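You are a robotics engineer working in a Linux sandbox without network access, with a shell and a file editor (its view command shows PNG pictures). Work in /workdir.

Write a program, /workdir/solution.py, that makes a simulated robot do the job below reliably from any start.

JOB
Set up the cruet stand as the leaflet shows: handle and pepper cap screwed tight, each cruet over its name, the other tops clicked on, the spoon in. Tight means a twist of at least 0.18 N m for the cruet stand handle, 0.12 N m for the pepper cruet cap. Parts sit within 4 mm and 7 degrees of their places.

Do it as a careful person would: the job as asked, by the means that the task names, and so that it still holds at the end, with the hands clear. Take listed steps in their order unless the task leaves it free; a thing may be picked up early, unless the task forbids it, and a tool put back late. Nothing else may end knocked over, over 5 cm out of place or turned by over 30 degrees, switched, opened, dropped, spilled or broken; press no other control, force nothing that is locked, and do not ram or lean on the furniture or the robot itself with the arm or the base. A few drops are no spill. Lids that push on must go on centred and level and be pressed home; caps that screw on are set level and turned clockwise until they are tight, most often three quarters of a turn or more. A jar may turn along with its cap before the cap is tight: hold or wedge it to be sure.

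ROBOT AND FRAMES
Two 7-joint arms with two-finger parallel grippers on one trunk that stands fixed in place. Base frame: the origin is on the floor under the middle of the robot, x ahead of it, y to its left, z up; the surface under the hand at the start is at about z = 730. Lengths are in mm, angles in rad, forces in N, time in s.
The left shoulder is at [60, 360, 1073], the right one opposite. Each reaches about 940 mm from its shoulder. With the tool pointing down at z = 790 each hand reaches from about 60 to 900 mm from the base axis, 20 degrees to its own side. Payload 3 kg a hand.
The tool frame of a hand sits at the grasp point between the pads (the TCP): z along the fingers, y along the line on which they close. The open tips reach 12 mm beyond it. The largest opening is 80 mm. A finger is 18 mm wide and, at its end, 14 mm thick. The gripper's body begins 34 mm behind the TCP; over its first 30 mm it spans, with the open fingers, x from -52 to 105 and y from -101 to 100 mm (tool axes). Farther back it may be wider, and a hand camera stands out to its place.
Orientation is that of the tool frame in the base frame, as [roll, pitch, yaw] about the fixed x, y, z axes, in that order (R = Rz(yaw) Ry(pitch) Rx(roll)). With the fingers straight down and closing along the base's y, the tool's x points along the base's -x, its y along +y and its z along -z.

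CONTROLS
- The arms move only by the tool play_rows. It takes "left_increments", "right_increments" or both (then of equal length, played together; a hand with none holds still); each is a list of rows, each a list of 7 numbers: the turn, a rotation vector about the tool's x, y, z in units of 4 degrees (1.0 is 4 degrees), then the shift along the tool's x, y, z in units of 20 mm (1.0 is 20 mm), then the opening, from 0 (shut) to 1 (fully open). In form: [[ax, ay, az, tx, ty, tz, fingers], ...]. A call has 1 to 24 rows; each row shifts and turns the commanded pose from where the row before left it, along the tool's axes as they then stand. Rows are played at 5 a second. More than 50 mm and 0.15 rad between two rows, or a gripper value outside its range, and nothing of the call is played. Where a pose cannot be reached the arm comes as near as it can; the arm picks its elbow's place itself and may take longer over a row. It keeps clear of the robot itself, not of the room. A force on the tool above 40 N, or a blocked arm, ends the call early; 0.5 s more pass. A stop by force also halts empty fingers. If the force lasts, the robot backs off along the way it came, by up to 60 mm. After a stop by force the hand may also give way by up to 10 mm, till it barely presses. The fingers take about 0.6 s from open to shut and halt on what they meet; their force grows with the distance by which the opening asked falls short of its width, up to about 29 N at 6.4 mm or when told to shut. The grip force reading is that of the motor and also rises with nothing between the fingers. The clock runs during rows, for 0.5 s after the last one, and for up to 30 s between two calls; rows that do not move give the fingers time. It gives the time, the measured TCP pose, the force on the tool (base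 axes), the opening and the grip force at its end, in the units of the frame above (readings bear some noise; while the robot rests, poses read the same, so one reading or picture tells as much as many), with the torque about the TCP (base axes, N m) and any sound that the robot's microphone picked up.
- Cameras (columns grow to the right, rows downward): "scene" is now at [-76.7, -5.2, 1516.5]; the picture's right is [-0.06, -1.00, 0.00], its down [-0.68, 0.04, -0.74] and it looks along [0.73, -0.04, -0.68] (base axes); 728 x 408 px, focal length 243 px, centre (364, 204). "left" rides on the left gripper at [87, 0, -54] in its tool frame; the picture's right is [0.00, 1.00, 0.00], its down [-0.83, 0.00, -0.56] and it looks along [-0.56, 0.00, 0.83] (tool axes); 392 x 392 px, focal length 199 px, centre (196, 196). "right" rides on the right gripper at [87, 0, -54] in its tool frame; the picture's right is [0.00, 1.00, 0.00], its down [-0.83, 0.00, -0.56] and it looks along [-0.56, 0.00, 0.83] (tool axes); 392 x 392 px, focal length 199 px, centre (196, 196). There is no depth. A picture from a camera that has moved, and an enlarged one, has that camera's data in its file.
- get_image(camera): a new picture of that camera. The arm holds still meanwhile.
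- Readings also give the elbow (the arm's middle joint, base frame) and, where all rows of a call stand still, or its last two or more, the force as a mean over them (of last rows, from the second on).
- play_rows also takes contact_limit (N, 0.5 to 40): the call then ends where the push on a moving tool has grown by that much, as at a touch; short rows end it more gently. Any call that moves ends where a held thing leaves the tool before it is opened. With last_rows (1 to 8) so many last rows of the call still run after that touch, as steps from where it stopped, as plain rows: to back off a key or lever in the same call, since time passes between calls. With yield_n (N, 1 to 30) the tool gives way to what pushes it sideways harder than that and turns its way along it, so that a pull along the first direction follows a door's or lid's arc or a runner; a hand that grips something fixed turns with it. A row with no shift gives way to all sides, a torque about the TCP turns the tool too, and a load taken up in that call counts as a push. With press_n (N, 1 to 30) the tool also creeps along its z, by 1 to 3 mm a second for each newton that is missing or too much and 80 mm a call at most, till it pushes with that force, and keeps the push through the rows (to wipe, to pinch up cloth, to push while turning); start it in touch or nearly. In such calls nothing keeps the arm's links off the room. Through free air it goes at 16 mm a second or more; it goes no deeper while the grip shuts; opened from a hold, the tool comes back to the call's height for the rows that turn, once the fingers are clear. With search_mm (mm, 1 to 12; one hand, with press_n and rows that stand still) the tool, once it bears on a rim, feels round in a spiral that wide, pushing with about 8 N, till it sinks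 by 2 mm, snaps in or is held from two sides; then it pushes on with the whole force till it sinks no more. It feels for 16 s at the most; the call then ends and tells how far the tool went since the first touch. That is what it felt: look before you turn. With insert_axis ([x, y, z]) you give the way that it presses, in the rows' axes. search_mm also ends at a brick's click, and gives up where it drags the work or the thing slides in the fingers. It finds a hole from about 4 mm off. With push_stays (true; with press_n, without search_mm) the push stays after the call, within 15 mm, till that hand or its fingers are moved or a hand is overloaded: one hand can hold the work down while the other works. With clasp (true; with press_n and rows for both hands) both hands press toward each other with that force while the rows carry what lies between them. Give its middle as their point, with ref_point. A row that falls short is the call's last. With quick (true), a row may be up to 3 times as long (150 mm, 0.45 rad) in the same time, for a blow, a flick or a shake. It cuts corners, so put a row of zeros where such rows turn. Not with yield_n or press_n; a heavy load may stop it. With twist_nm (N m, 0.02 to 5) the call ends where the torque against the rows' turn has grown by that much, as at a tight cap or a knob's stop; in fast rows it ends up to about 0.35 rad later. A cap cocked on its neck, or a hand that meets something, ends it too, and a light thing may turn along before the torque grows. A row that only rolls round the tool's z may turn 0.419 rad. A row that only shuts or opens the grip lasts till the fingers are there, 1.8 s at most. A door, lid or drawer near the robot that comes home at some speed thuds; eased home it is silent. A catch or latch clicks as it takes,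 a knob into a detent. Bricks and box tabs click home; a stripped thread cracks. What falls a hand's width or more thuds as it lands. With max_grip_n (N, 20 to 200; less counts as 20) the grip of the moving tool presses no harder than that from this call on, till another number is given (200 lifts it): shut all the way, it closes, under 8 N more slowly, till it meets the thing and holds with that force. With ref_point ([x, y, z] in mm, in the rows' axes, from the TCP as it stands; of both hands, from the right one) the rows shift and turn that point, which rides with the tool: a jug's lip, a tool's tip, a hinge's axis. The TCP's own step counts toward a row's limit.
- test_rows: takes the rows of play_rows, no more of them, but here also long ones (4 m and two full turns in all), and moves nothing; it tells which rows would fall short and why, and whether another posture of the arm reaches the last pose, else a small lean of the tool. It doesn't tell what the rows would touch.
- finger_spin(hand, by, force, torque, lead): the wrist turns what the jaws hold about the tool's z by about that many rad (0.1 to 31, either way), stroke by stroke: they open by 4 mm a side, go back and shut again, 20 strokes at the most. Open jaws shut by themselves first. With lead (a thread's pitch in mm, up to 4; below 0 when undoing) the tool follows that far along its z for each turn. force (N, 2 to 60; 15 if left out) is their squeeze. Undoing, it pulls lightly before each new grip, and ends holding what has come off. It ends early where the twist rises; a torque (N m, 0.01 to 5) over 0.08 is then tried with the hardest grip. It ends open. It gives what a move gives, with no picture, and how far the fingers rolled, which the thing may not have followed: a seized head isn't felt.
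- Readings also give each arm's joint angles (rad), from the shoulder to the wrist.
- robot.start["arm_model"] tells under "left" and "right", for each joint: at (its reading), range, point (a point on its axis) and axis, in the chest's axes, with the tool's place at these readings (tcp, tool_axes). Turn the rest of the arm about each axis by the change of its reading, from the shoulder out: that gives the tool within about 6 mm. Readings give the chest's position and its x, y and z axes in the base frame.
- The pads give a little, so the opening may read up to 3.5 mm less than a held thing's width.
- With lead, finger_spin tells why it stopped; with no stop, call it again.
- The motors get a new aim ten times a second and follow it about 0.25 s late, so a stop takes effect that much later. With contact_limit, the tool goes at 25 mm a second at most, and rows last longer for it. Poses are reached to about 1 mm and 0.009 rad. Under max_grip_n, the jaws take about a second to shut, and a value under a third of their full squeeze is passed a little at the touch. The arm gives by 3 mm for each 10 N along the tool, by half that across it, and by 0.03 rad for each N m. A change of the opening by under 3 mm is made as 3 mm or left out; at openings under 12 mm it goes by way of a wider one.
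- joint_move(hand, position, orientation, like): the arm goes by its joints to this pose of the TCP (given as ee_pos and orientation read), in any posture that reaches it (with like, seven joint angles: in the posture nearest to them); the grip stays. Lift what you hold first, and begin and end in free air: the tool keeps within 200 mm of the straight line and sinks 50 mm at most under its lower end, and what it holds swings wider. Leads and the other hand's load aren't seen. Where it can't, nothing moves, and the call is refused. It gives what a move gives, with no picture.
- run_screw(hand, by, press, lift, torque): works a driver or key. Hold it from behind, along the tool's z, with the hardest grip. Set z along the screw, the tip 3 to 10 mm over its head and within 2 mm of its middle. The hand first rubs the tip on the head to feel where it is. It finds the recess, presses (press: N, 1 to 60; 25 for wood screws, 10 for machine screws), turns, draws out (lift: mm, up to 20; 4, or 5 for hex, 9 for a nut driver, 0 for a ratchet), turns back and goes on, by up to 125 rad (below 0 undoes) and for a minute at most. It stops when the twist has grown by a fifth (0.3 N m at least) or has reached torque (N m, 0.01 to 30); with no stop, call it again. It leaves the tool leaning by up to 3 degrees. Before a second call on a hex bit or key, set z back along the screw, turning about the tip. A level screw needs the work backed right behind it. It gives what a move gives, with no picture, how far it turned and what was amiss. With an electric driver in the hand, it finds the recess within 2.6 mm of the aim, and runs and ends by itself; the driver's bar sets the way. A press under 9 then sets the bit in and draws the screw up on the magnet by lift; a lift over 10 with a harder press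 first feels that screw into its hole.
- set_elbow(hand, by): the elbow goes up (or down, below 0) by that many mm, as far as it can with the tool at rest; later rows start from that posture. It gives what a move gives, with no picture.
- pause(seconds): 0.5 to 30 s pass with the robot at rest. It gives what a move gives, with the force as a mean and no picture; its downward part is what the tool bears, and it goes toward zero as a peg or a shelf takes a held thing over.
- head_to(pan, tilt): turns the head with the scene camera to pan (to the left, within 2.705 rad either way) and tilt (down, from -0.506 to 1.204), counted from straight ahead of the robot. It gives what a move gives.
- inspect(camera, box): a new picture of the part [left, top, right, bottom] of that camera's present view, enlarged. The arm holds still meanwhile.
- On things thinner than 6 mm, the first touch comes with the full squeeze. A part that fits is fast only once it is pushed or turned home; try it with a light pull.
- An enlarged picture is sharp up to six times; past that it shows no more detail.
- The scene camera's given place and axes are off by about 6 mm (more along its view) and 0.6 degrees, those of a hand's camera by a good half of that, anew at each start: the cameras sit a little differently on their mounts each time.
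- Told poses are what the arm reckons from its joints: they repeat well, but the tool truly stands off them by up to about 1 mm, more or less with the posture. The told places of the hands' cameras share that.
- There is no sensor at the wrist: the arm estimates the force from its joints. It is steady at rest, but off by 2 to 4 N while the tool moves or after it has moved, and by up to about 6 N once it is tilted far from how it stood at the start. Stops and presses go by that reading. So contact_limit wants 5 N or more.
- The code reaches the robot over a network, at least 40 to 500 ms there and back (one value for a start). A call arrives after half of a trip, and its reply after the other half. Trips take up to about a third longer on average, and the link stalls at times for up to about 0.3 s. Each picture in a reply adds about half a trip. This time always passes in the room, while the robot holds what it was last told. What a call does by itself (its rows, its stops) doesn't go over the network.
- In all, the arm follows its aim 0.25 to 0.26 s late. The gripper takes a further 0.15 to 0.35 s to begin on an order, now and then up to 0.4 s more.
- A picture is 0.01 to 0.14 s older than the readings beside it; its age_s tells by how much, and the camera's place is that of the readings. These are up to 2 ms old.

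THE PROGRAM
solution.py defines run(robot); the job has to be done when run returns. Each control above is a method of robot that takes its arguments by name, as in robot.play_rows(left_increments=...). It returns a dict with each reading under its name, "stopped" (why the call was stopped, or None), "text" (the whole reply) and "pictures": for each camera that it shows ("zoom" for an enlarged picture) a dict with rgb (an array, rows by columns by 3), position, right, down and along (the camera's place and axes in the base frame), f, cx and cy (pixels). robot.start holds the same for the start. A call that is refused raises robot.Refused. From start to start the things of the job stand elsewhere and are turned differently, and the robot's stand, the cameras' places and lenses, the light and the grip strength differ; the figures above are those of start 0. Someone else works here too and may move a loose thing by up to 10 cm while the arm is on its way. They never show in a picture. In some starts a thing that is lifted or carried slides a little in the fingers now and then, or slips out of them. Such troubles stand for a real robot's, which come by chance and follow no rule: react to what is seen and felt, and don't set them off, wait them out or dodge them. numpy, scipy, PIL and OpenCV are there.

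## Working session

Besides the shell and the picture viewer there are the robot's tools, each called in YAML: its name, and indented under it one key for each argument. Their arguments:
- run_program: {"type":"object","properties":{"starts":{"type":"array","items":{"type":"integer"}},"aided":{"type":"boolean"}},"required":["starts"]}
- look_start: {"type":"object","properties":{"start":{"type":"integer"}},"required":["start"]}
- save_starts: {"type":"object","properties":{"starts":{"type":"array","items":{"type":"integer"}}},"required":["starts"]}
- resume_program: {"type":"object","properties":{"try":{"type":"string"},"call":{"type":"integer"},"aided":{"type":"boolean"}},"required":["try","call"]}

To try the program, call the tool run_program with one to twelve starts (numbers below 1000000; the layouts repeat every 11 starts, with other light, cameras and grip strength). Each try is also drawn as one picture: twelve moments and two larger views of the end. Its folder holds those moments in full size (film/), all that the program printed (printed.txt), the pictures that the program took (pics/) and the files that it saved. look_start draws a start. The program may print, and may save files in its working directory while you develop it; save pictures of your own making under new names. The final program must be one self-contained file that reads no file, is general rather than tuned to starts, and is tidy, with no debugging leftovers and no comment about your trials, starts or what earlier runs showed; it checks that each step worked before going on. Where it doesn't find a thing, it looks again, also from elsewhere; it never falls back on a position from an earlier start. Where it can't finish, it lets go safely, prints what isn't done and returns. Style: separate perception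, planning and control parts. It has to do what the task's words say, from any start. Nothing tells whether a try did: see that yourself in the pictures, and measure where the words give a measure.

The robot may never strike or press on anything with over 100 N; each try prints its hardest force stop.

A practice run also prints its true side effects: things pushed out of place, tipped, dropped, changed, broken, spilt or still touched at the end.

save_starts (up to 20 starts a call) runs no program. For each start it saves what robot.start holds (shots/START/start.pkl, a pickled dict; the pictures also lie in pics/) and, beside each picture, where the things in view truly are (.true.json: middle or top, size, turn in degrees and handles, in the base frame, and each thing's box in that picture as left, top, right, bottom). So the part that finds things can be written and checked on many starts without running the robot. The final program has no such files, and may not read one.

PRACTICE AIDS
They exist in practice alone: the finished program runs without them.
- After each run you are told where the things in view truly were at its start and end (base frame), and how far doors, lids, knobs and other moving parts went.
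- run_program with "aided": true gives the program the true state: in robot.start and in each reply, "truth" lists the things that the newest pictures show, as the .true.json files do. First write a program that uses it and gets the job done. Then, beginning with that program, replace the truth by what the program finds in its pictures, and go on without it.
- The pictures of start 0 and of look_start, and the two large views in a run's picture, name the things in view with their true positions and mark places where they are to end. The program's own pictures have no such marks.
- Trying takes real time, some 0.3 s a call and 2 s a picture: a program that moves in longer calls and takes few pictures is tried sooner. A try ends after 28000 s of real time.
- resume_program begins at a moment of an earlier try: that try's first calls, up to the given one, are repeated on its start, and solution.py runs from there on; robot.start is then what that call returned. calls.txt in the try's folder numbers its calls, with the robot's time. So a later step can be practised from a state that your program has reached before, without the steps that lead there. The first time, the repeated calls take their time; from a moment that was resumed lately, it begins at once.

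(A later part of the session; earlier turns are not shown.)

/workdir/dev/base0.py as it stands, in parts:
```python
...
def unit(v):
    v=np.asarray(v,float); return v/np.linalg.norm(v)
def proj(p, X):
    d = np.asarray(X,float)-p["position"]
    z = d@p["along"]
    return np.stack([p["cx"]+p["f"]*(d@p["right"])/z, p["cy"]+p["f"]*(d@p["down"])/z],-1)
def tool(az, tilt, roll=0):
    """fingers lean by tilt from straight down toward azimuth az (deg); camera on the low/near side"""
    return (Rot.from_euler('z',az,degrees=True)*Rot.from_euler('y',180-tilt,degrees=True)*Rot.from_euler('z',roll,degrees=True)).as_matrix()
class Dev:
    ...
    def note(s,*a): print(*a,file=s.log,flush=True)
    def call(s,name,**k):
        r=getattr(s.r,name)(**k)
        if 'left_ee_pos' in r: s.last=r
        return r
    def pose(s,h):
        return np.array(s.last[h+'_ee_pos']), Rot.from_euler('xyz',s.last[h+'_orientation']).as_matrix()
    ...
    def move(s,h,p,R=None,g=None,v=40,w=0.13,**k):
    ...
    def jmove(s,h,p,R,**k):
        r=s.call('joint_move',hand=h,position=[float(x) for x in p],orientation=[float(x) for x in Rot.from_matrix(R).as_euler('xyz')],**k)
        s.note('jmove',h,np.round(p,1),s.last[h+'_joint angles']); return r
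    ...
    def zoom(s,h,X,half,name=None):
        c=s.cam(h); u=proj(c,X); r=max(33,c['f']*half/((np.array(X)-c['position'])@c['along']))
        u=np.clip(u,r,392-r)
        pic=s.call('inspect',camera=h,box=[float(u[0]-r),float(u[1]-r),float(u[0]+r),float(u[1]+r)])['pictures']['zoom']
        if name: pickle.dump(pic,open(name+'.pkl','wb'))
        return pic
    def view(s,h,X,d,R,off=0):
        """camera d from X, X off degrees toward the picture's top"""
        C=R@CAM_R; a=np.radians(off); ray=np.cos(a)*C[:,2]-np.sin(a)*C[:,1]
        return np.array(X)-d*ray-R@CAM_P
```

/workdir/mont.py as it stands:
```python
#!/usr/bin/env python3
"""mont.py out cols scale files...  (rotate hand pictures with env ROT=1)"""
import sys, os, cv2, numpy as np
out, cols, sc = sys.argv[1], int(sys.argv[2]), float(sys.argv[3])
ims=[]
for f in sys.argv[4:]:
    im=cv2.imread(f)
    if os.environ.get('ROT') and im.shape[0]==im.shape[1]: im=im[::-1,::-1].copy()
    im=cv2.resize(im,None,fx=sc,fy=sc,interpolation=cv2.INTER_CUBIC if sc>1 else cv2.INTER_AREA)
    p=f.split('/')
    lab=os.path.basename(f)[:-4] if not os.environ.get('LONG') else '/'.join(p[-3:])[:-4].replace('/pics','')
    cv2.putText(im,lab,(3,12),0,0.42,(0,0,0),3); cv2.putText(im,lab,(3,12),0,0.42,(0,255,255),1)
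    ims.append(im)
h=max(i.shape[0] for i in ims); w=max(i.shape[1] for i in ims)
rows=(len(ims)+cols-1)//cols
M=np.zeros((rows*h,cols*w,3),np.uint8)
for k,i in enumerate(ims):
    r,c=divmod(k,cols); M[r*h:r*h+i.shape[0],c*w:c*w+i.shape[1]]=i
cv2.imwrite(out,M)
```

View /workdir/tmp/a.png

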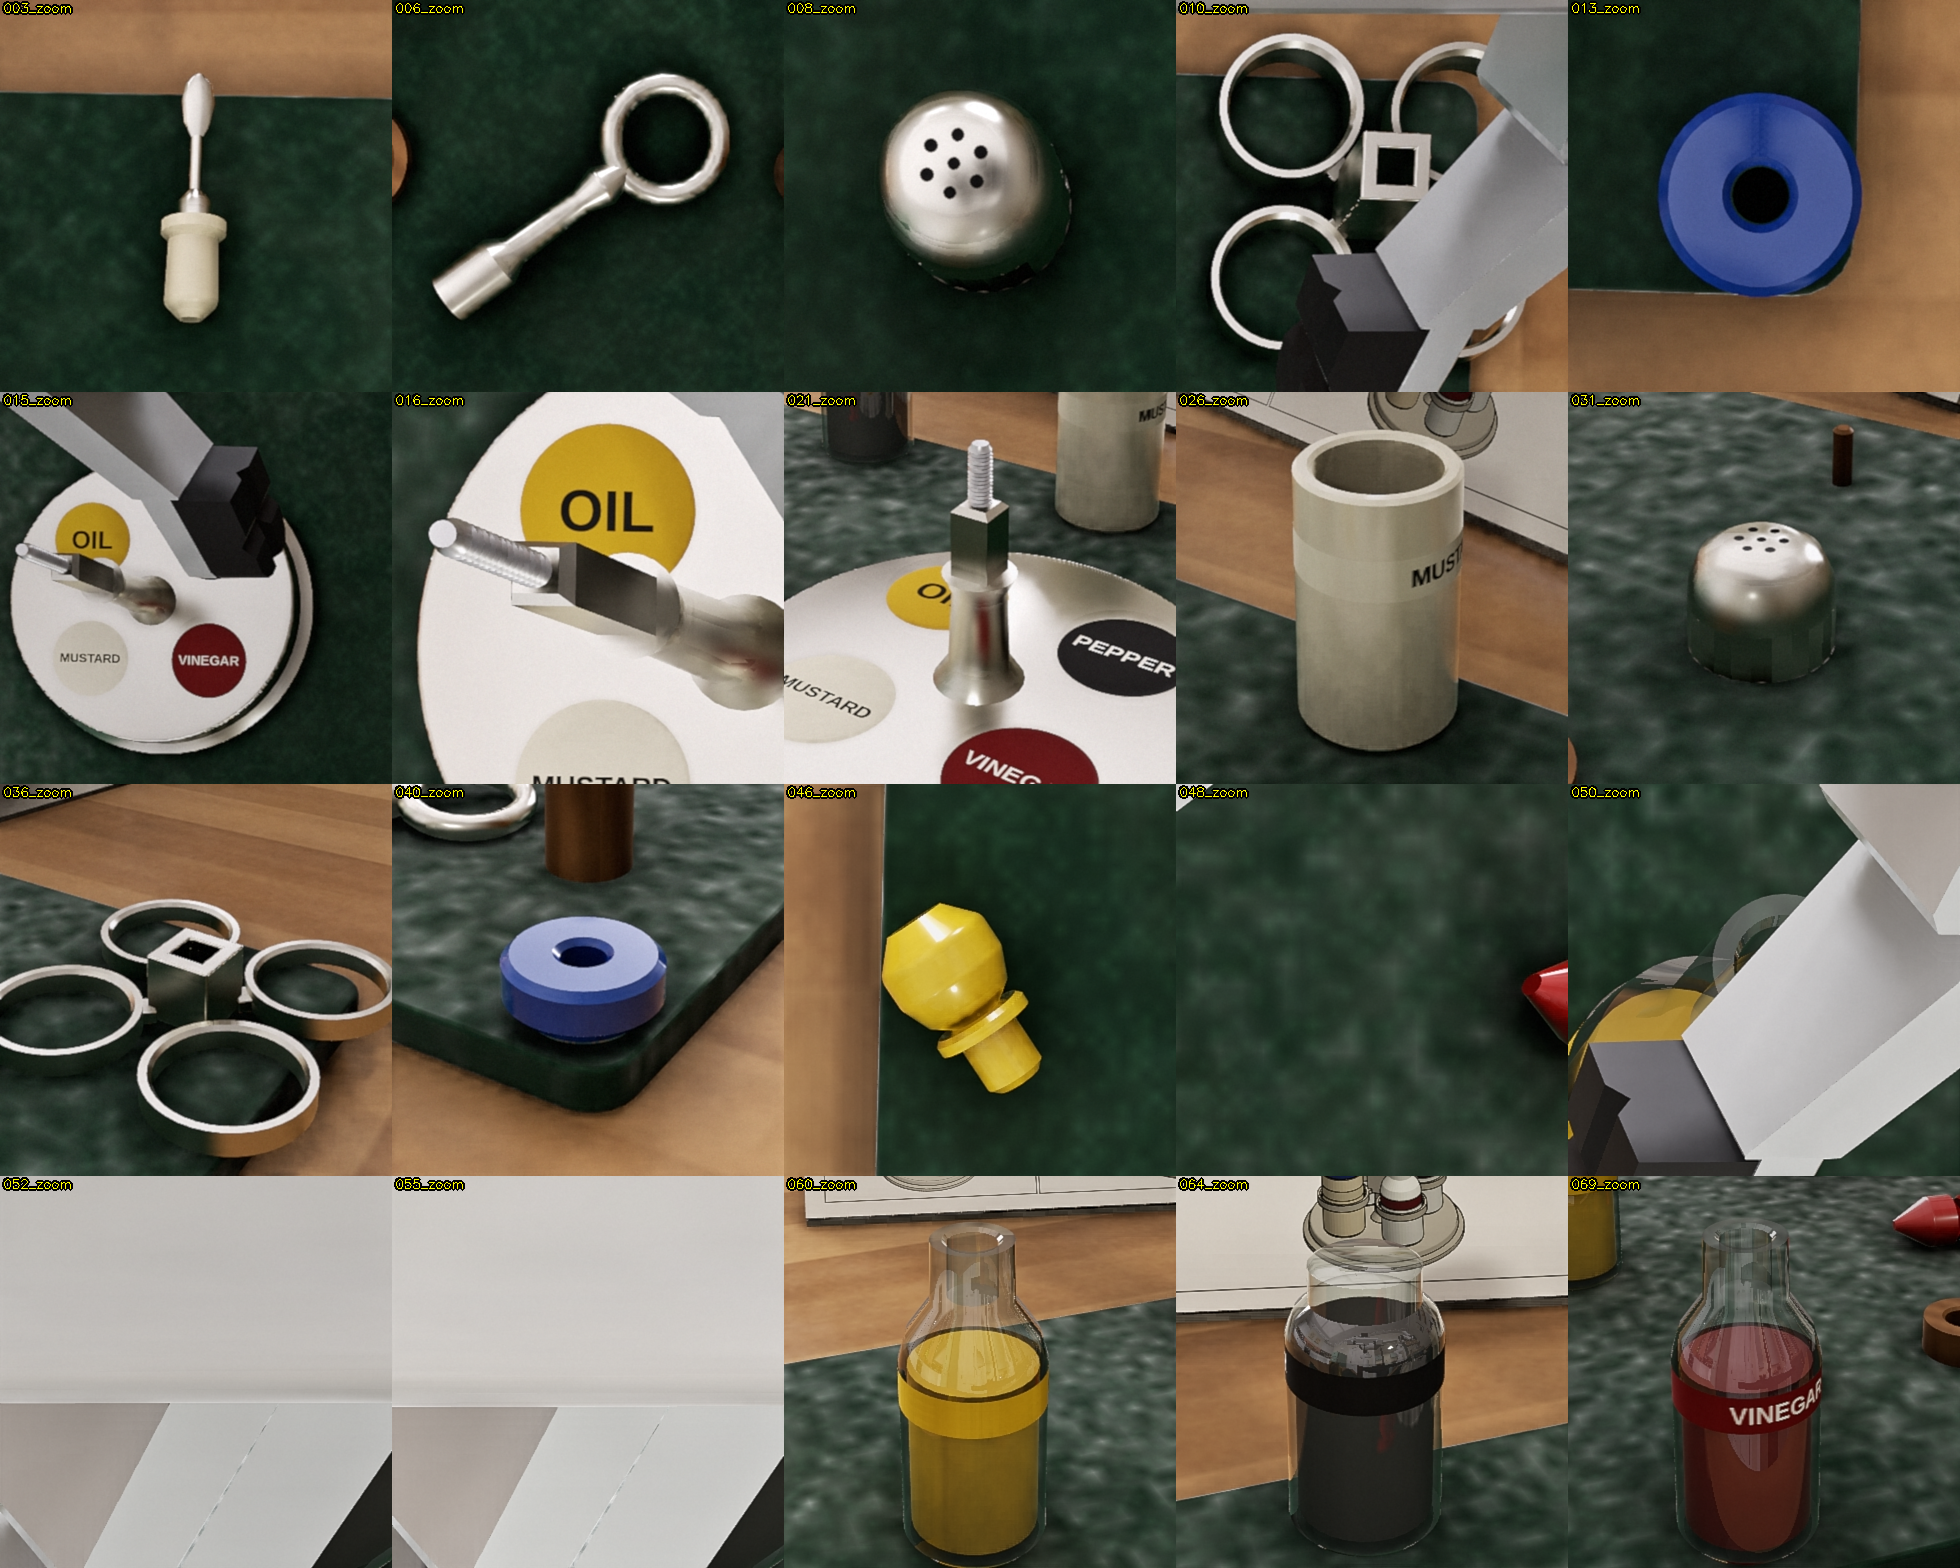

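```bash
cd /workdir; cat > dev/kin0.py <<'EOF'
class Kin:
    UPPER, FORE, BEND, OFFSET, HAND = 316.0, 384.0, 82.5, 88.0, 207.0
    def __init__(self, start, hand):
        m = start["arm_model"][hand]
        self.shoulder = np.array(start["chest position"]) + np.array(m["point"][0])
        self.sign = np.array([1, 1, 1, 1, 1, 1, 1.]) if hand == "right" else np.array([-1, 1, -1, 1, -1, 1, -1.])
        self.range = np.array(m["range"])
        self.side = -1 if hand == "right" else 1
    def solve(self, p, R, n=72):
        """All postures (N, K, 7) with their comfort (N, K) for N tool poses"""
        p = np.asarray(p, float).reshape(-1, 1, 3); R = np.asarray(R).reshape(-1, 1, 3, 3)
        q7 = np.linspace(*self.range[6], n)[None, :, None] * self.sign[6]
        z = R[..., 2]; u = -np.cos(q7) * R[..., 0] + np.sin(q7) * R[..., 1]
        w = p - self.HAND * z - self.OFFSET * u - self.shoulder
        dot = lambda a, b: (a * b).sum(-1, keepdims=True)
        l1, l2 = np.hypot(self.UPPER, self.BEND), np.hypot(self.FORE, self.BEND)
        c = (dot(w, w) - l1**2 - l2**2) / (2 * l1 * l2)
        q4 = np.arccos(np.clip(c, -1, 1)) + np.arctan2(self.BEND, self.UPPER) + np.arctan2(self.BEND, self.FORE)
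        we = self.UPPER + self.FORE * np.cos(q4) + self.BEND * np.sin(q4)
        wn = self.BEND + self.FORE * np.sin(q4) - self.BEND * np.cos(q4)
        k, km = we * np.cos(q4) + wn * np.sin(q4), wn * np.cos(q4) - we * np.sin(q4)
        A, B = dot(w, z), dot(w, u); c6 = k / np.hypot(A, B)
        ok = ((c < 1) & (c6 < 1))[..., 0]
        Q = []; E = []
        for b6 in (1, -1):
            q6 = np.arctan2(B, A) + b6 * np.arccos(np.clip(c6, -1, 1)); q6 = (q6 + 1.5) % (2*np.pi) - 1.5
            f = np.cos(q6) * z + np.sin(q6) * u; m = (w - k * f) / km
            a4 = np.cross(f, m); e = np.cos(q4) * f - np.sin(q4) * m; a6 = np.cross(u, z)
            q5 = np.arctan2(dot(np.cross(a4, a6), f), dot(a4, a6))
            for b2 in (1, -1):
                q2 = b2 * np.arccos(np.clip(e[..., 2:], -1, 1)); q1 = np.arctan2(b2 * e[..., 1:2], b2 * e[..., :1])
                a2 = np.concatenate([-np.sin(q1), np.cos(q1), 0 * q1], -1)
                q3 = np.arctan2(dot(np.cross(a2, a4), e), dot(a2, a4))
                Q.append(np.concatenate([q1, q2, q3, q4, q5, q6, q7 + 0 * q1], -1) * self.sign)
                E.append(self.UPPER * e + self.BEND * np.cross(a4, e))
        Q = np.concatenate(Q, 1); E = np.concatenate(E, 1); ok = np.tile(ok, 4)
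        margin = np.minimum(Q - self.range[:, 0], self.range[:, 1] - Q)
        margin[..., 3] = np.minimum(margin[..., 3], Q[..., 3] - 0.5)
        margin = np.where(ok, margin.min(-1), -1)
        return Q, margin, E + self.shoulder
    def best(self, p, R):
        Q, m, E = self.solve(p, R)
        cost = -3*np.minimum(m, 0.4) + 0.15*np.abs(Q[..., 0]) + 0.15*np.abs(Q[..., 2]) + 0.05*np.abs(Q[..., 4]) - (E[..., 2]-1073)/1000 + 10*(m < 0.05)
        i = cost.argmin(1); n = np.arange(len(i))
        return Q[n, i], m[n, i]
EOF
cat dev/base0.py dev/kin0.py > tmp/k.py; cat >> tmp/k.py <<'EOF'
if __name__=='__main__':
    s=pickle.load(open('shots/0/start.pkl','rb'))
    np.set_printoptions(precision=3,suppress=True,linewidth=200)
    for h in ('left','right'):
        K=Kin(s,h); p=s[h+'_ee_pos']; R=Rot.from_euler('xyz',s[h+'_orientation']).as_matrix()
        Q,m,E=K.solve(p,R,2000); i=np.abs(Q[0]-s[h+'_joint angles']).sum(1).argmin(); print(Q[0,i],s[h+'_joint angles'],E[0,i],s[h+'_elbow'],K.best(p,R))
    K=Kin(s,'right')
    for b in [(745,40),(736,112),(746,-86),(758,14)]:
      print('stand',b)
      for tilt in (30,45,60,75,90):
        for roll in (0,180):
          az=np.arange(50,170,10)
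          print(tilt,roll,K.best([[b[0]+28.5,b[1]-28.5,830]]*len(az),[tool(a,tilt,roll) for a in az])[1].round(2))
EOF
python3 tmp/k.py
```

```text
[ 0.126 -0.194  0.099  2.316  0.022  1.018  0.21 ] [0.126, -0.194, 0.099, 2.316, 0.023, 1.019, 0.209] [  78.398  349.346 1398.897] [79.2, 348.9, 1398.9] (array([[ 0.201, -0.193,  0.026,  2.316,  0.005,  1.018,  0.222]]), array([0.721]))
[ 0.153  0.202  0.084  1.872 -0.02   1.069  0.244] [0.157, 0.201, 0.079, 1.871, -0.017, 1.07, 0.244] [ 200.998 -331.332 1366.132] [201.2, -331.1, 1366.0] (array([[ 0.286,  0.201, -0.058,  1.872,  0.012,  1.069,  0.222]]), array([1.165]))
stand (745, 40)
30 0 [ 0.76  0.72  0.72  0.71  0.61  0.47  0.25 -1.   -1.   -1.   -1.   -1.  ]
30 180 [ 0.4   0.3   0.4   0.4   0.48  0.47  0.25 -1.   -1.   -1.   -1.   -1.  ]
45 0 [ 0.55  0.67  0.75  0.72  0.66  0.47  0.14 -1.   -1.   -1.   -1.   -1.  ]
45 180 [ 0.4   0.4   0.65  0.72  0.66  0.47  0.14 -1.   -1.   -1.   -1.   -1.  ]
60 0 [ 0.77  0.77  0.68  0.64  0.61  0.42 -1.   -1.   -1.   -1.   -1.   -1.  ]
60 180 [ 0.77  0.77  0.67  0.7   0.61  0.42 -1.   -1.   -1.   -1.   -1.   -1.  ]
75 0 [ 0.45  0.69  0.7   0.52  0.52  0.32 -1.   -1.   -1.   -1.   -1.   -1.  ]
75 180 [ 0.45  0.73  0.71  0.52  0.51  0.32 -1.   -1.   -1.   -1.   -1.   -1.  ]
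90 0 [ 0.41  0.53  0.62  0.56  0.42  0.04 -1.   -1.   -1.   -1.   -1.   -1.  ]
90 180 [ 0.4   0.52  0.62  0.56  0.41  0.04 -1.   -1.   -1.   -1.   -1.   -1.  ]
stand (736, 112)
30 0 [ 0.67  0.64  0.64  0.54  0.4   0.17 -1.   -1.   -1.   -1.   -1.   -1.  ]
30 180 [ 0.4   0.32  0.24  0.32  0.38  0.17 -1.   -1.   -1.   -1.   -1.   -1.  ]
45 0 [ 0.58  0.58  0.67  0.63  0.49  0.29 -1.   -1.   -1.   -1.   -1.   -1.  ]
45 180 [ 0.4   0.4   0.48  0.56  0.5   0.29 -1.   -1.   -1.   -1.   -1.   -1.  ]
60 0 [ 0.66  0.68  0.61  0.58  0.52  0.27 -1.   -1.   -1.   -1.   -1.   -1.  ]
60 180 [ 0.67  0.68  0.61  0.57  0.52  0.28 -1.   -1.   -1.   -1.   -1.   -1.  ]
75 0 [ 0.44  0.65  0.6   0.59  0.41  0.13 -1.   -1.   -1.   -1.   -1.   -1.  ]
75 180 [ 0.43  0.64  0.61  0.59  0.41  0.13 -1.   -1.   -1.   -1.   -1.   -1.  ]
90 0 [ 0.43  0.55  0.56  0.49  0.31 -1.   -1.   -1.   -1.   -1.   -1.   -1.  ]
90 180 [ 0.43  0.55  0.56  0.49  0.36 -1.   -1.   -1.   -1.   -1.   -1.   -1.  ]
stand (746, -86)
30 0 [ 0.83  0.87  0.86  0.84  0.81  0.75  0.62  0.46  0.2  -1.   -1.   -1.  ]
30 180 [ 0.4   0.4   0.4   0.48  0.65  0.75  0.62  0.46  0.19 -1.   -1.   -1.  ]
45 0 [ 0.81  0.88  0.88  0.84  0.78  0.71  0.51  0.16 -1.   -1.   -1.   -1.  ]
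45 180 [ 0.8   0.81  0.88  0.84  0.78  0.71  0.51  0.16 -1.   -1.   -1.   -1.  ]
60 0 [ 0.9   0.87  0.76  0.79  0.73  0.61  0.35 -1.   -1.   -1.   -1.   -1.  ]
60 180 [ 0.89  0.87  0.76  0.79  0.73  0.61  0.35 -1.   -1.   -1.   -1.   -1.  ]
75 0 [ 0.63  0.83  0.8   0.68  0.62  0.49 -1.   -1.   -1.   -1.   -1.   -1.  ]
75 180 [ 0.63  0.83  0.79  0.68  0.61  0.49 -1.   -1.   -1.   -1.   -1.   -1.  ]
90 0 [ 0.55  0.71  0.7   0.61  0.51  0.31 -1.   -1.   -1.   -1.   -1.   -1.  ]
90 180 [ 0.55  0.71  0.7   0.61  0.5   0.31 -1.   -1.   -1.   -1.   -1.   -1.  ]
stand (758, 14)
30 0 [ 0.74  0.72  0.72  0.7   0.59  0.43  0.16 -1.   -1.   -1.   -1.   -1.  ]
30 180 [ 0.4   0.24  0.4   0.4   0.48  0.43  0.15 -1.   -1.   -1.   -1.   -1.  ]
45 0 [ 0.58  0.77  0.75  0.71  0.63  0.42 -1.   -1.   -1.   -1.   -1.   -1.  ]
45 180 [ 0.4   0.65  0.65  0.71  0.63  0.42 -1.   -1.   -1.   -1.   -1.   -1.  ]
60 0 [ 0.76  0.77  0.69  0.64  0.6   0.39 -1.   -1.   -1.   -1.   -1.   -1.  ]
60 180 [ 0.76  0.77  0.69  0.64  0.6   0.39 -1.   -1.   -1.   -1.   -1.   -1.  ]
75 0 [ 0.53  0.74  0.69  0.56  0.52  0.22 -1.   -1.   -1.   -1.   -1.   -1.  ]
75 180 [ 0.53  0.75  0.69  0.55  0.52  0.22 -1.   -1.   -1.   -1.   -1.   -1.  ]
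90 0 [ 0.41  0.62  0.57  0.51  0.4  -1.   -1.   -1.   -1.   -1.   -1.   -1.  ]
90 180 [ 0.41  0.62  0.57  0.51  0.4  -1.   -1.   -1.   -1.   -1.   -1.   -1.  ]
```

```bash
cd /workdir; cat >> dev/kin0.py <<'EOF'
def go(d,h,p,R):
    K=Kin(d.r.start,h); q,m=K.best(p,R)
    if m[0]<0.05: d.note('UNREACHABLE',h,np.round(p)); return False
    p0,R0=d.pose(h)
    if p0[2]<990: d.move(h,[p0[0]-10,p0[1],990])
    up=np.array([p[0]-10,p[1],max(p[2],990)]); q,m=K.best(up,R)
    d.jmove(h,up,R,like=[float(x) for x in q[0]]); d.move(h,p,R); return True
EOF
cat dev/base0.py dev/kin0.py > solution.py; cat >> solution.py <<'EOF'
def run(robot):
    d=Dev(robot); T={t['name']:np.array(t['centre']) for t in robot.start['truth']}
    b=T['cruet stand base']
    # gripper seen by the other hand
    go(d,'right',[560,-60,1000],tool(0,0))
    Rl=tool(-90,55.8); X=np.array([560,-60,1080.])
    go(d,'left',d.view('left',X,420,Rl),Rl); d.zoom('left',X,150,'g_side'); d.zoom('left',X-[0,0,50],65,'g_side2')
    d.move('right',[560,-60,1000],tool(90,0)); d.zoom('left',X,150,'g_front'); d.zoom('left',X-[0,0,50],65,'g_front2')
    d.move('right',[560,-60,1000],tool(90,0),g=0.35); d.call('pause',seconds=1); d.zoom('left',X-[0,0,55],45,'g_front3')
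    d.move('right',[560,-60,1000],tool(0,0),g=1)
    go(d,'right',[450,-520,1120],tool(0,0))
    for n,half,az,tl in [('oil stopper',28,0,0),('vinegar stopper',28,-20,0),('oil cruet',28,0,0),('pepper cruet',28,-20,12),('mustard cruet',28,-25,15)]:
        X=T[n]+([0,0,30] if 'cruet' in n else 0); R=tool(az,tl)
        if go(d,'left',d.view('left',X,210,R,34),R): d.zoom('left',X,half,'top_'+n.replace(' ','_'))
    for n,X in [('h1',b+[-53,150,-28]),('h2',b+[-51,225,-28])]:
        R=tool(-10,0)
        if go(d,'left',d.view('left',X,200,R,34),R): d.zoom('left',X,28,'top_'+n)
    R=tool(-10,30); X=b+[-52,187,-33]
    if go(d,'left',d.view('left',X,330,R,15),R): d.zoom('left',X,60,'side_h12')
    for n,half,az in [('oil cruet',48,-70),('pepper cruet',42,-75)]:
        R=tool(az,52)
        if go(d,'left',d.view('left',T[n],330,R,8),R): d.zoom('left',T[n],half,'side_'+n.replace(' ','_'))
    go(d,'left',[450,520,1120],tool(0,0))
    for n,X,half,az,tl in [('spoon',T['mustard spoon'],40,5,8),('frame',T['cruet ring frame'],58,0,5),('hub',T['cruet ring frame']+[0,0,10],20,0,5),('base',b-[0,0,28],80,20,0),('post',b+[0,0,25],20,20,0),
          ('handle',T['cruet stand handle'],55,0,0),('cap',T['pepper cruet cap'],25,0,0),('h3',b+[-56,-165,-33],28,0,0),('h4',b+[-30,-340,0],28,0,0),('h5',b+[115,-150,-30],28,0,8)]:
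        R=tool(az,tl)
        if go(d,'right',d.view('right',X,200,R,34),R): d.zoom('right',X,half,'top_'+n)
    for n,X,half,az,tl in [('base',b,45,10,52),('base2',b-[0,0,20],85,10,52),('cap',T['pepper cruet cap'],25,30,45),('lid',T['mustard cruet lid'],25,-10,45),('h4',b+[-30,-340,-18],35,-10,45),('frame',T['cruet ring frame'],58,-20,42),('h3',b+[-56,-165,-35],28,10,45),('handle',T['cruet stand handle']+[-32,42,0],25,-50,40)]:
        R=tool(az,tl)
        if go(d,'right',d.view('right',X,330,R,10),R): d.zoom('right',X,half,'side_'+n)
EOF
```

```text
(no output)
```

run_program:
  starts: [0]
  aided: true

```text
start 0: the program ran to its end; ended at 148 s after 88 calls; force stops 0; side effects: none; picture: runs/006_start0/film.png
truly, at the start (base frame, mm): cruet stand base middle [741.0, -47.0, 782.0], turned -91.0 degrees; cruet ring frame middle [839.0, -381.0, 752.0], turned 88.0 degrees; oil cruet middle [793.0, 218.0, 784.0], turned -1.0 degrees; vinegar cruet middle [622.0, 205.0, 784.0], turned -77.0 degrees; pepper cruet middle [873.0, 84.0, 777.0], turned 131.0 degrees; mustard cruet middle [870.0, -26.0, 774.0], turned 7.0 degrees; mustard spoon middle [851.0, -253.0, 751.0], turned -92.0 degrees; cruet stand handle middle [665.0, -277.0, 749.0], turned 36.0 degrees; oil stopper middle [705.0, 306.0, 752.0], turned 164.0 degrees; vinegar stopper middle [765.0, 67.0, 752.0], turned -2.0 degrees; pepper cruet cap middle [753.0, -216.0, 755.0], turned 173.0 degrees; mustard cruet lid middle [603.0, -395.0, 750.0], turned -141.0 degrees; green baize board middle [741.0, -47.0, 758.0], turned -91.0 degrees
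truly, at the end (base frame, mm): cruet stand base middle [741.0, -47.0, 782.0], turned -91.0 degrees; cruet ring frame middle [839.0, -381.0, 752.0], turned 88.0 degrees; oil cruet middle [793.0, 218.0, 784.0], turned -1.0 degrees; vinegar cruet middle [622.0, 205.0, 784.0], turned -77.0 degrees; pepper cruet middle [873.0, 84.0, 777.0], turned 131.0 degrees; mustard cruet middle [870.0, -26.0, 774.0], turned 7.0 degrees; mustard spoon middle [851.0, -253.0, 751.0], turned -92.0 degrees; cruet stand handle middle [665.0, -277.0, 749.0], turned 36.0 degrees; oil stopper middle [705.0, 306.0, 752.0], turned 164.0 degrees; vinegar stopper middle [765.0, 67.0, 752.0], turned -2.0 degrees; pepper cruet cap middle [753.0, -216.0, 755.0], turned 173.0 degrees; mustard cruet lid middle [603.0, -395.0, 750.0], turned -141.0 degrees; green baize board middle [741.0, -47.0, 758.0], turned -91.0 degrees
```

```bash
cd /workdir; grep -n "UNREACH\|stopped" runs/006_start0/log.txt; ls runs/006_start0/*.pkl | xargs -n1 basename | tr '\n' ' '; cat > dev/meas.py <<'EOF'
import sys; sys.path.insert(0,'/workdir/dev')
from base0 import *
import cv2
def load(run,name): return pickle.load(open(f'/workdir/runs/{run}/{name}.pkl','rb'))
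def rect(pic,o,ex,ey,xr,yr,sc,grid=10,label=''):
    """plane through o, ex to the right, ey up; ranges in mm; sc px per mm"""
    xs=np.arange(xr[0],xr[1],1/sc); ys=np.arange(yr[1],yr[0],-1/sc)
    P=np.asarray(o,float)+xs[None,:,None]*np.asarray(ex,float)+ys[:,None,None]*np.asarray(ey,float)
    uv=(proj(pic,P)-0.5).astype(np.float32)
    im=cv2.remap(np.ascontiguousarray(pic['rgb'][...,::-1]),uv[...,0],uv[...,1],cv2.INTER_CUBIC)
    im=(255*(im/255.)**0.75).astype(np.uint8)
    ov=im.copy()
    if grid:
      for x in range(int(np.ceil(xr[0]/grid))*grid,int(xr[1])+1,grid):
        u=int(round((x-xr[0])*sc)); cv2.line(ov,(u,0),(u,im.shape[0]),(255,255,0),1)
      for y in range(int(np.ceil(yr[0]/grid))*grid,int(yr[1])+1,grid):
        v=int(round((yr[1]-y)*sc)); cv2.line(ov,(0,v),(im.shape[1],v),(255,255,0),1)
      im=cv2.addWeighted(im,0.7,ov,0.3,0)
      g2=grid*(2 if grid*sc<30 else 1)
      for x in range(int(np.ceil(xr[0]/g2))*g2,int(xr[1])+1,g2): cv2.putText(im,str(x),(int((x-xr[0])*sc)+1,im.shape[0]-3),0,0.35,(0,0,255),1)
      for y in range(int(np.ceil(yr[0]/g2))*g2,int(yr[1])+1,g2): cv2.putText(im,str(y),(1,int((yr[1]-y)*sc)-2),0,0.35,(0,0,255),1)
    cv2.putText(im,label,(30,14),0,0.5,(0,255,255),1)
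    return im
def facing(pic,o):
    v=np.asarray(o,float)-pic['position']; return unit(np.cross(v,[0,0,1]))
def sheet(ims,out,width=1900):
    rows=[];cur=[];w=0
    for i in ims:
        if w+i.shape[1]>width and cur: rows.append(cur);cur=[];w=0
        cur.append(i);w+=i.shape[1]+4
    rows.append(cur)
    H=sum(max(i.shape[0] for i in r)+4 for r in rows); W=max(sum(i.shape[1]+4 for i in r) for r in rows)
    M=np.zeros((H,W,3),np.uint8);y=0
    for r in rows:
        x=0
        for i in r: M[y:y+i.shape[0],x:x+i.shape[1]]=i; x+=i.shape[1]+4
        y+=max(i.shape[0] for i in r)+4
    cv2.imwrite(out,M)
EOF
cat > tmp/m.py <<'EOF'
import sys; sys.path.insert(0,'/workdir/dev')
from meas import *
R='006_start0'; o=[560,-60,1000]; ims=[]
for n,xr,yr,sc in [('g_side',(-140,140),(-40,240),2.2),('g_front',(-140,140),(-40,240),2.2),('g_side2',(-65,65),(-30,100),4.6),('g_front2',(-65,65),(-30,100),4.6),('g_front3',(-45,45),(-20,70),6.6)]:
    p=load(R,n); ims.append(rect(p,o,[-1,0,0],[0,0,1],xr,yr,sc,10,n))
sheet(ims,'tmp/a.png')
EOF
python3 tmp/m.py
```

```text
12:UNREACHABLE left [846.  38. 908.]
13:UNREACHABLE left [879. 218. 970.]
14:UNREACHABLE left [922.  66. 978.]
15:UNREACHABLE left [909. -44. 977.]
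34:UNREACHABLE right [ 916. -247.  908.]
35:UNREACHABLE right [ 912. -381.  905.]
36:UNREACHABLE right [ 912. -381.  915.]
37:UNREACHABLE right [822. -17. 900.]
38:UNREACHABLE right [822. -17. 953.]
50:UNREACHABLE right [ 921. -197.  909.]
g_front.pkl g_front2.pkl g_front3.pkl g_side.pkl g_side2.pkl side_base.pkl side_base2.pkl side_cap.pkl side_frame.pkl side_h12.pkl side_h3.pkl side_h4.pkl side_handle.pkl side_lid.pkl side_oil_cruet.pkl side_pepper_cruet.pkl top_cap.pkl top_h1.pkl top_h2.pkl top_h3.pkl top_h4.pkl top_handle.pkl top_oil_stopper.pkl 
```

View /workdir/tmp/a.png

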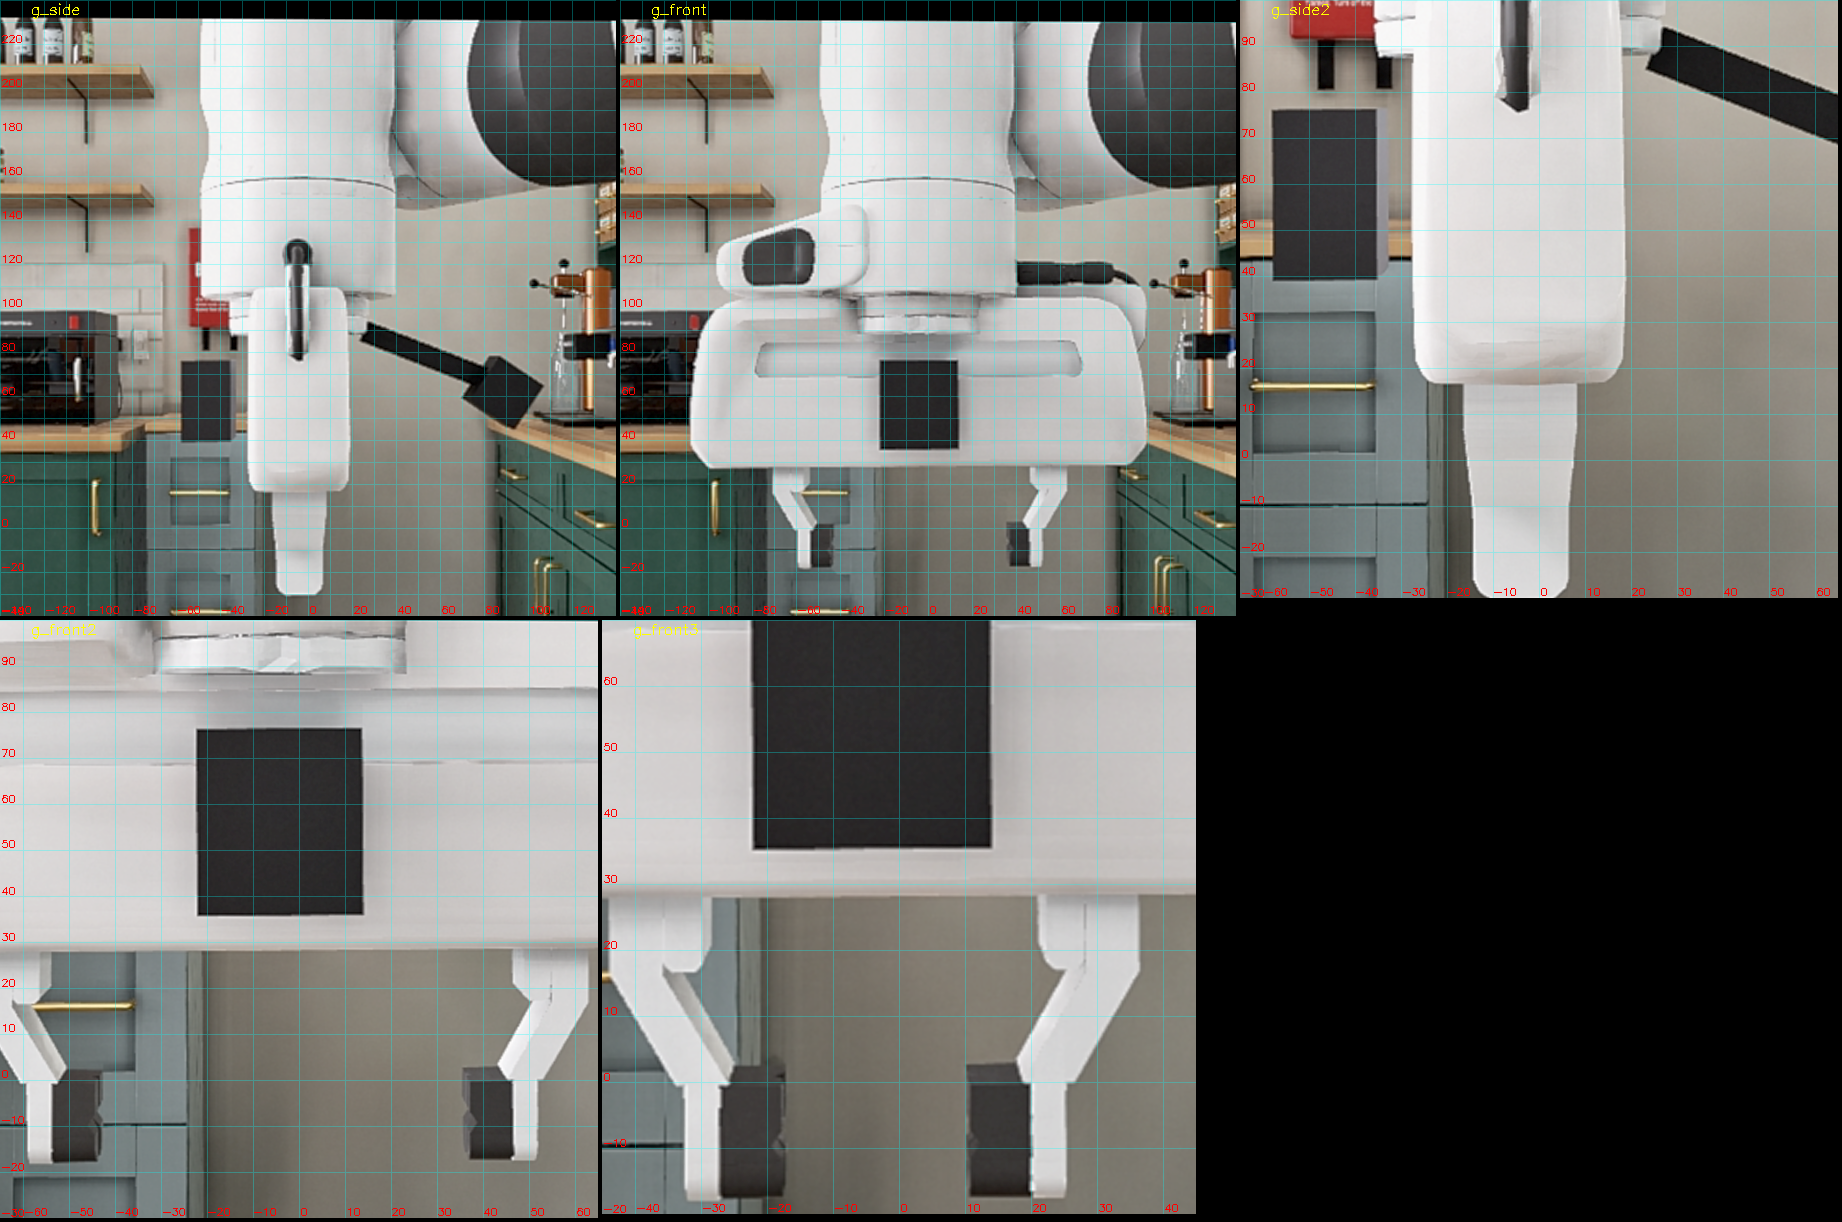

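```bash
cd /workdir; cat > tmp/m.py <<'EOF'
import sys; sys.path.insert(0,'/workdir/dev')
from meas import *
R='006_start0'; ims=[]
def side(run,n,o,xr,yr,sc,g=5):
    p=load(run,n); ims.append(rect(p,o,facing(p,o),[0,0,1],xr,yr,sc,g,n))
    v=np.array(o)-p['position']; print(n,'elev',np.degrees(np.arcsin(-v[2]/np.linalg.norm(v))).round(1))
side(R,'side_base',[741,-47,742],(-25,25),(0,90),7)
side(R,'side_oil_cruet',[793,218,742],(-30,30),(-5,92),6.5)
side(R,'side_pepper_cruet',[873,84,742],(-30,30),(-5,80),7)
side(R,'side_cap',[753,-216,742],(-25,25),(-10,35),8)
side(R,'side_lid',[603,-395,742],(-25,25),(-10,30),8)
side(R,'side_base2',[741,-47,742],(-85,85),(-30,50),4.5)
side(R,'side_frame',[839,-381,742],(-60,60),(-25,40),6)
sheet(ims,'tmp/a.png')
EOF
python3 tmp/m.py
```

```text
side_base elev 20.4
side_oil_cruet elev 18.9
side_pepper_cruet elev 17.8
side_cap elev 22.9
side_lid elev 22.0
side_base2 elev 17.2
side_frame elev 25.3
```

View /workdir/tmp/a.png

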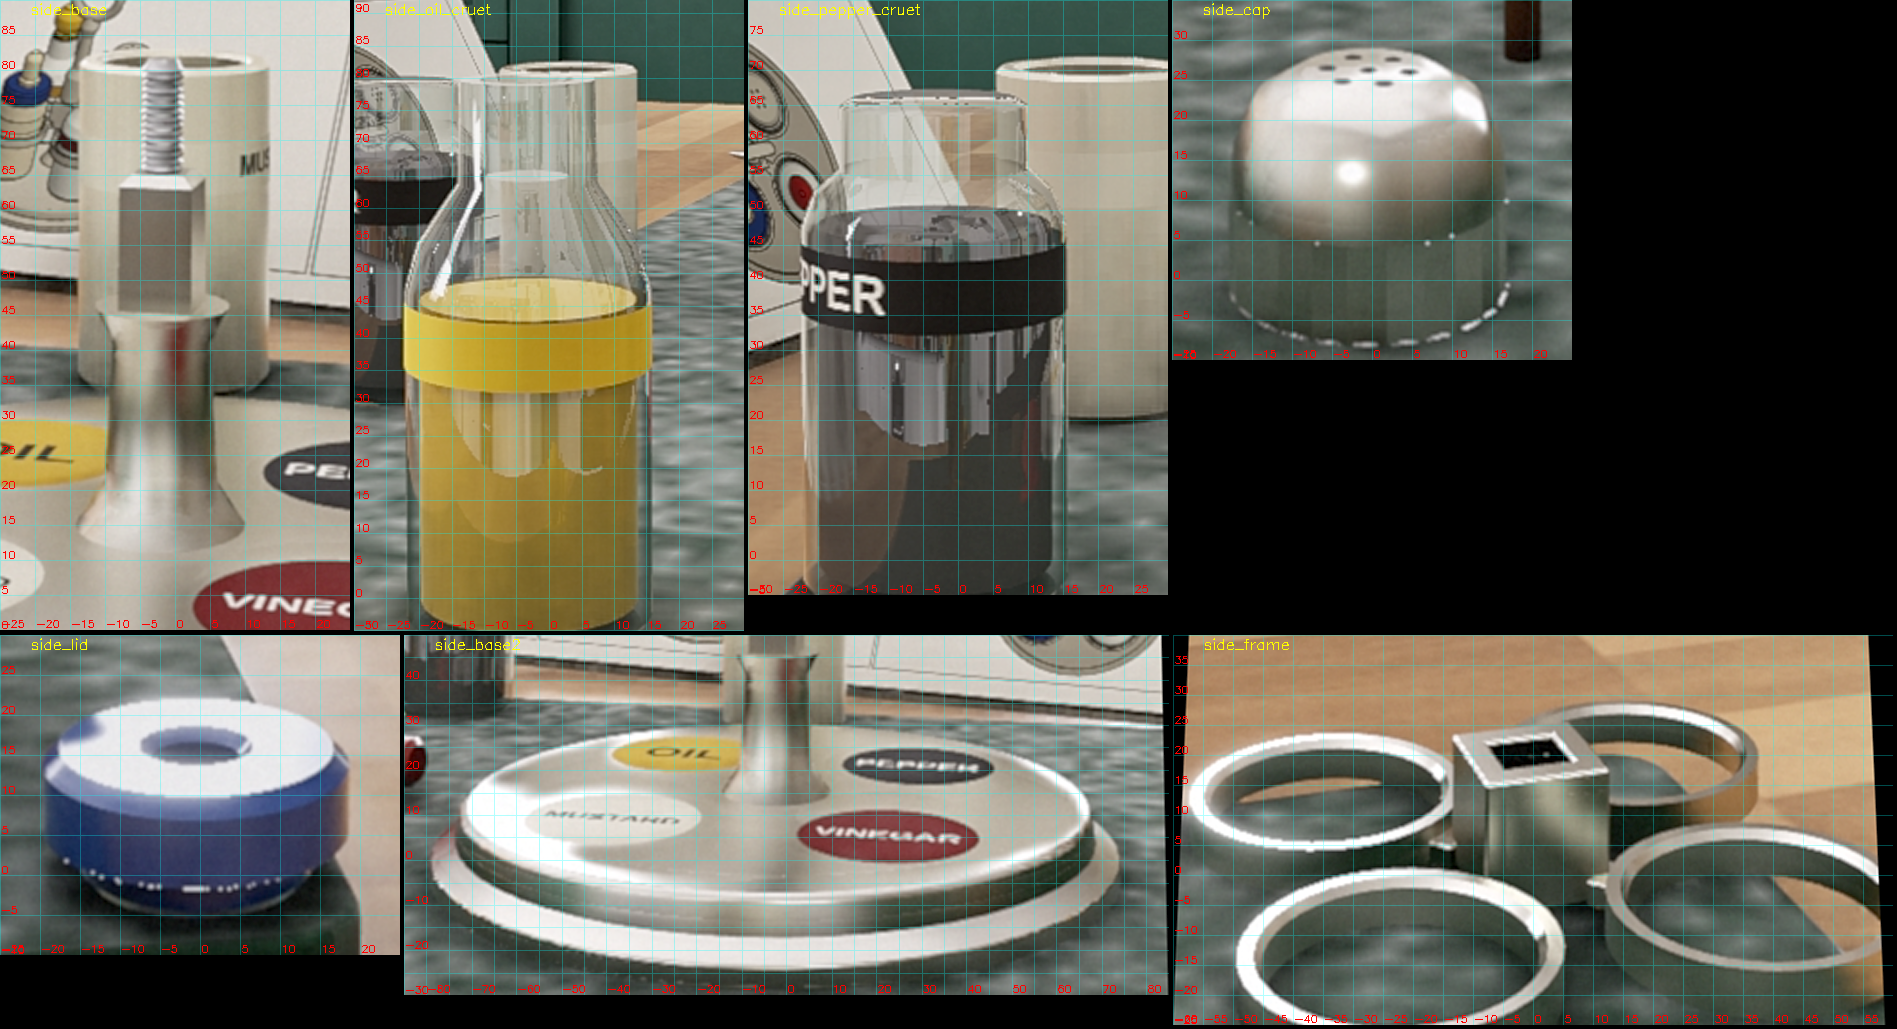

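```bash
cd /workdir; cat dev/base0.py dev/kin0.py > solution.py; cat >> solution.py <<'EOF'
import time
def run(robot):
    d=Dev(robot); T={t['name']:np.array(t['centre']) for t in robot.start['truth']}
    b=T['cruet stand base']; P=b-[0,0,26]
    def shot(h,n,X,half,az,tl,roll,dist,off):
        R=tool(az,tl,roll)
        if go(d,h,d.view(h,X,dist,R,off),R):
            pic=d.zoom(h,X,half); pic['tool']=d.pose(h); pic['hand']=h; pic['q']=d.last[h+'_joint angles']; pickle.dump(pic,open(n+'.pkl','wb'))
    for h,sg in (('left',1),('right',-1)):
        go(d,'right' if h=='left' else 'left',[450,-sg*520,1120],tool(0,0))
        for i,(az,tl,roll,dist,off) in enumerate([(0,0,0,300,0),(-20,10,0,230,15),(-70,20,0,280,0),(-90,30,0,300,10),(40,0,0,300,-5),(-20,34,180,240,0),(-20,34,180,400,0),(-60,45,180,260,0),(-20,10,180,280,25),(-25,25,90,260,10),(-25,25,-90,260,10),(-10,40,0,330,15)]):
            shot(h,f'cal_{h}_{i}',P,58,sg*az,tl,roll,dist,off)
        if h=='left':
            for n,half,az in [('vinegar stopper',28,-20),('oil stopper',28,0),('oil cruet',26,0),('pepper cruet',26,-20),('mustard cruet',26,-25)]:
                X=T[n]+([0,0,30] if 'cruet' in n else 0); shot(h,'top_'+n.replace(' ','_'),X,half,az,34,180,200,0)
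            shot(h,'top_h1',b+[-53,150,-28],22,-20,34,180,200,0); shot(h,'top_h2',b+[-51,225,-28],22,-20,34,180,200,0)
            shot(h,'top_board',b+[0,230,-40],190,-10,34,180,420,0)
        else:
            for n,X,half,az in [('spoon',T['mustard spoon'],40,5),('frame',T['cruet ring frame'],58,0),('hub',T['cruet ring frame']+[0,0,10],20,0),('base',b-[0,0,28],80,20),('post',b+[0,0,25],20,20),
              ('handle',T['cruet stand handle'],55,0),('cap',T['pepper cruet cap'],25,0),('lid',T['mustard cruet lid'],25,0),('h3',b+[-56,-165,-33],28,0),('h4',b+[-30,-340,0],28,0),('h5',b+[115,-150,-30],28,10)]:
                shot(h,'top_'+n,X,half,az,34,180,230,0)
            shot(h,'top_boardr',b+[0,-230,-40],190,10,34,180,420,0)
EOF
```

```text
(no output)
```

run_program:
  starts: [0]
  aided: true

```text
start 0: the program ran to its end; ended at 296 s after 176 calls; force stops 0; side effects: none; picture: runs/007_start0/film.png
truly, at the start (base frame, mm): cruet stand base middle [741.0, -47.0, 782.0], turned -91.0 degrees; cruet ring frame middle [839.0, -381.0, 752.0], turned 88.0 degrees; oil cruet middle [793.0, 218.0, 784.0], turned -1.0 degrees; vinegar cruet middle [622.0, 205.0, 784.0], turned -77.0 degrees; pepper cruet middle [873.0, 84.0, 777.0], turned 131.0 degrees; mustard cruet middle [870.0, -26.0, 774.0], turned 7.0 degrees; mustard spoon middle [851.0, -253.0, 751.0], turned -92.0 degrees; cruet stand handle middle [665.0, -277.0, 749.0], turned 36.0 degrees; oil stopper middle [705.0, 306.0, 752.0], turned 164.0 degrees; vinegar stopper middle [765.0, 67.0, 752.0], turned -2.0 degrees; pepper cruet cap middle [753.0, -216.0, 755.0], turned 173.0 degrees; mustard cruet lid middle [603.0, -395.0, 750.0], turned -141.0 degrees; green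 baize board middle [741.0, -47.0, 758.0], turned -91.0 degrees
truly, at the end (base frame, mm): cruet stand base middle [741.0, -47.0, 782.0], turned -91.0 degrees; cruet ring frame middle [839.0, -381.0, 752.0], turned 88.0 degrees; oil cruet middle [793.0, 218.0, 784.0], turned -1.0 degrees; vinegar cruet middle [622.0, 205.0, 784.0], turned -77.0 degrees; pepper cruet middle [873.0, 84.0, 777.0], turned 131.0 degrees; mustard cruet middle [870.0, -26.0, 774.0], turned 7.0 degrees; mustard spoon middle [851.0, -253.0, 751.0], turned -92.0 degrees; cruet stand handle middle [665.0, -277.0, 749.0], turned 36.0 degrees; oil stopper middle [705.0, 306.0, 752.0], turned 164.0 degrees; vinegar stopper middle [765.0, 67.0, 752.0], turned -2.0 degrees; pepper cruet cap middle [753.0, -216.0, 755.0], turned 173.0 degrees; mustard cruet lid middle [603.0, -395.0, 750.0], turned -141.0 degrees; green baize board middle [741.0, -47.0, 758.0], turned -91.0 degrees
```

```bash
cd /workdir; grep -n "UNREACH\|stopped" runs/007_start0/log.txt; ./mont.py tmp/a.png 8 0.6 $(ls runs/007_start0/pics/*zoom.png)
```

```text
(no output)
```

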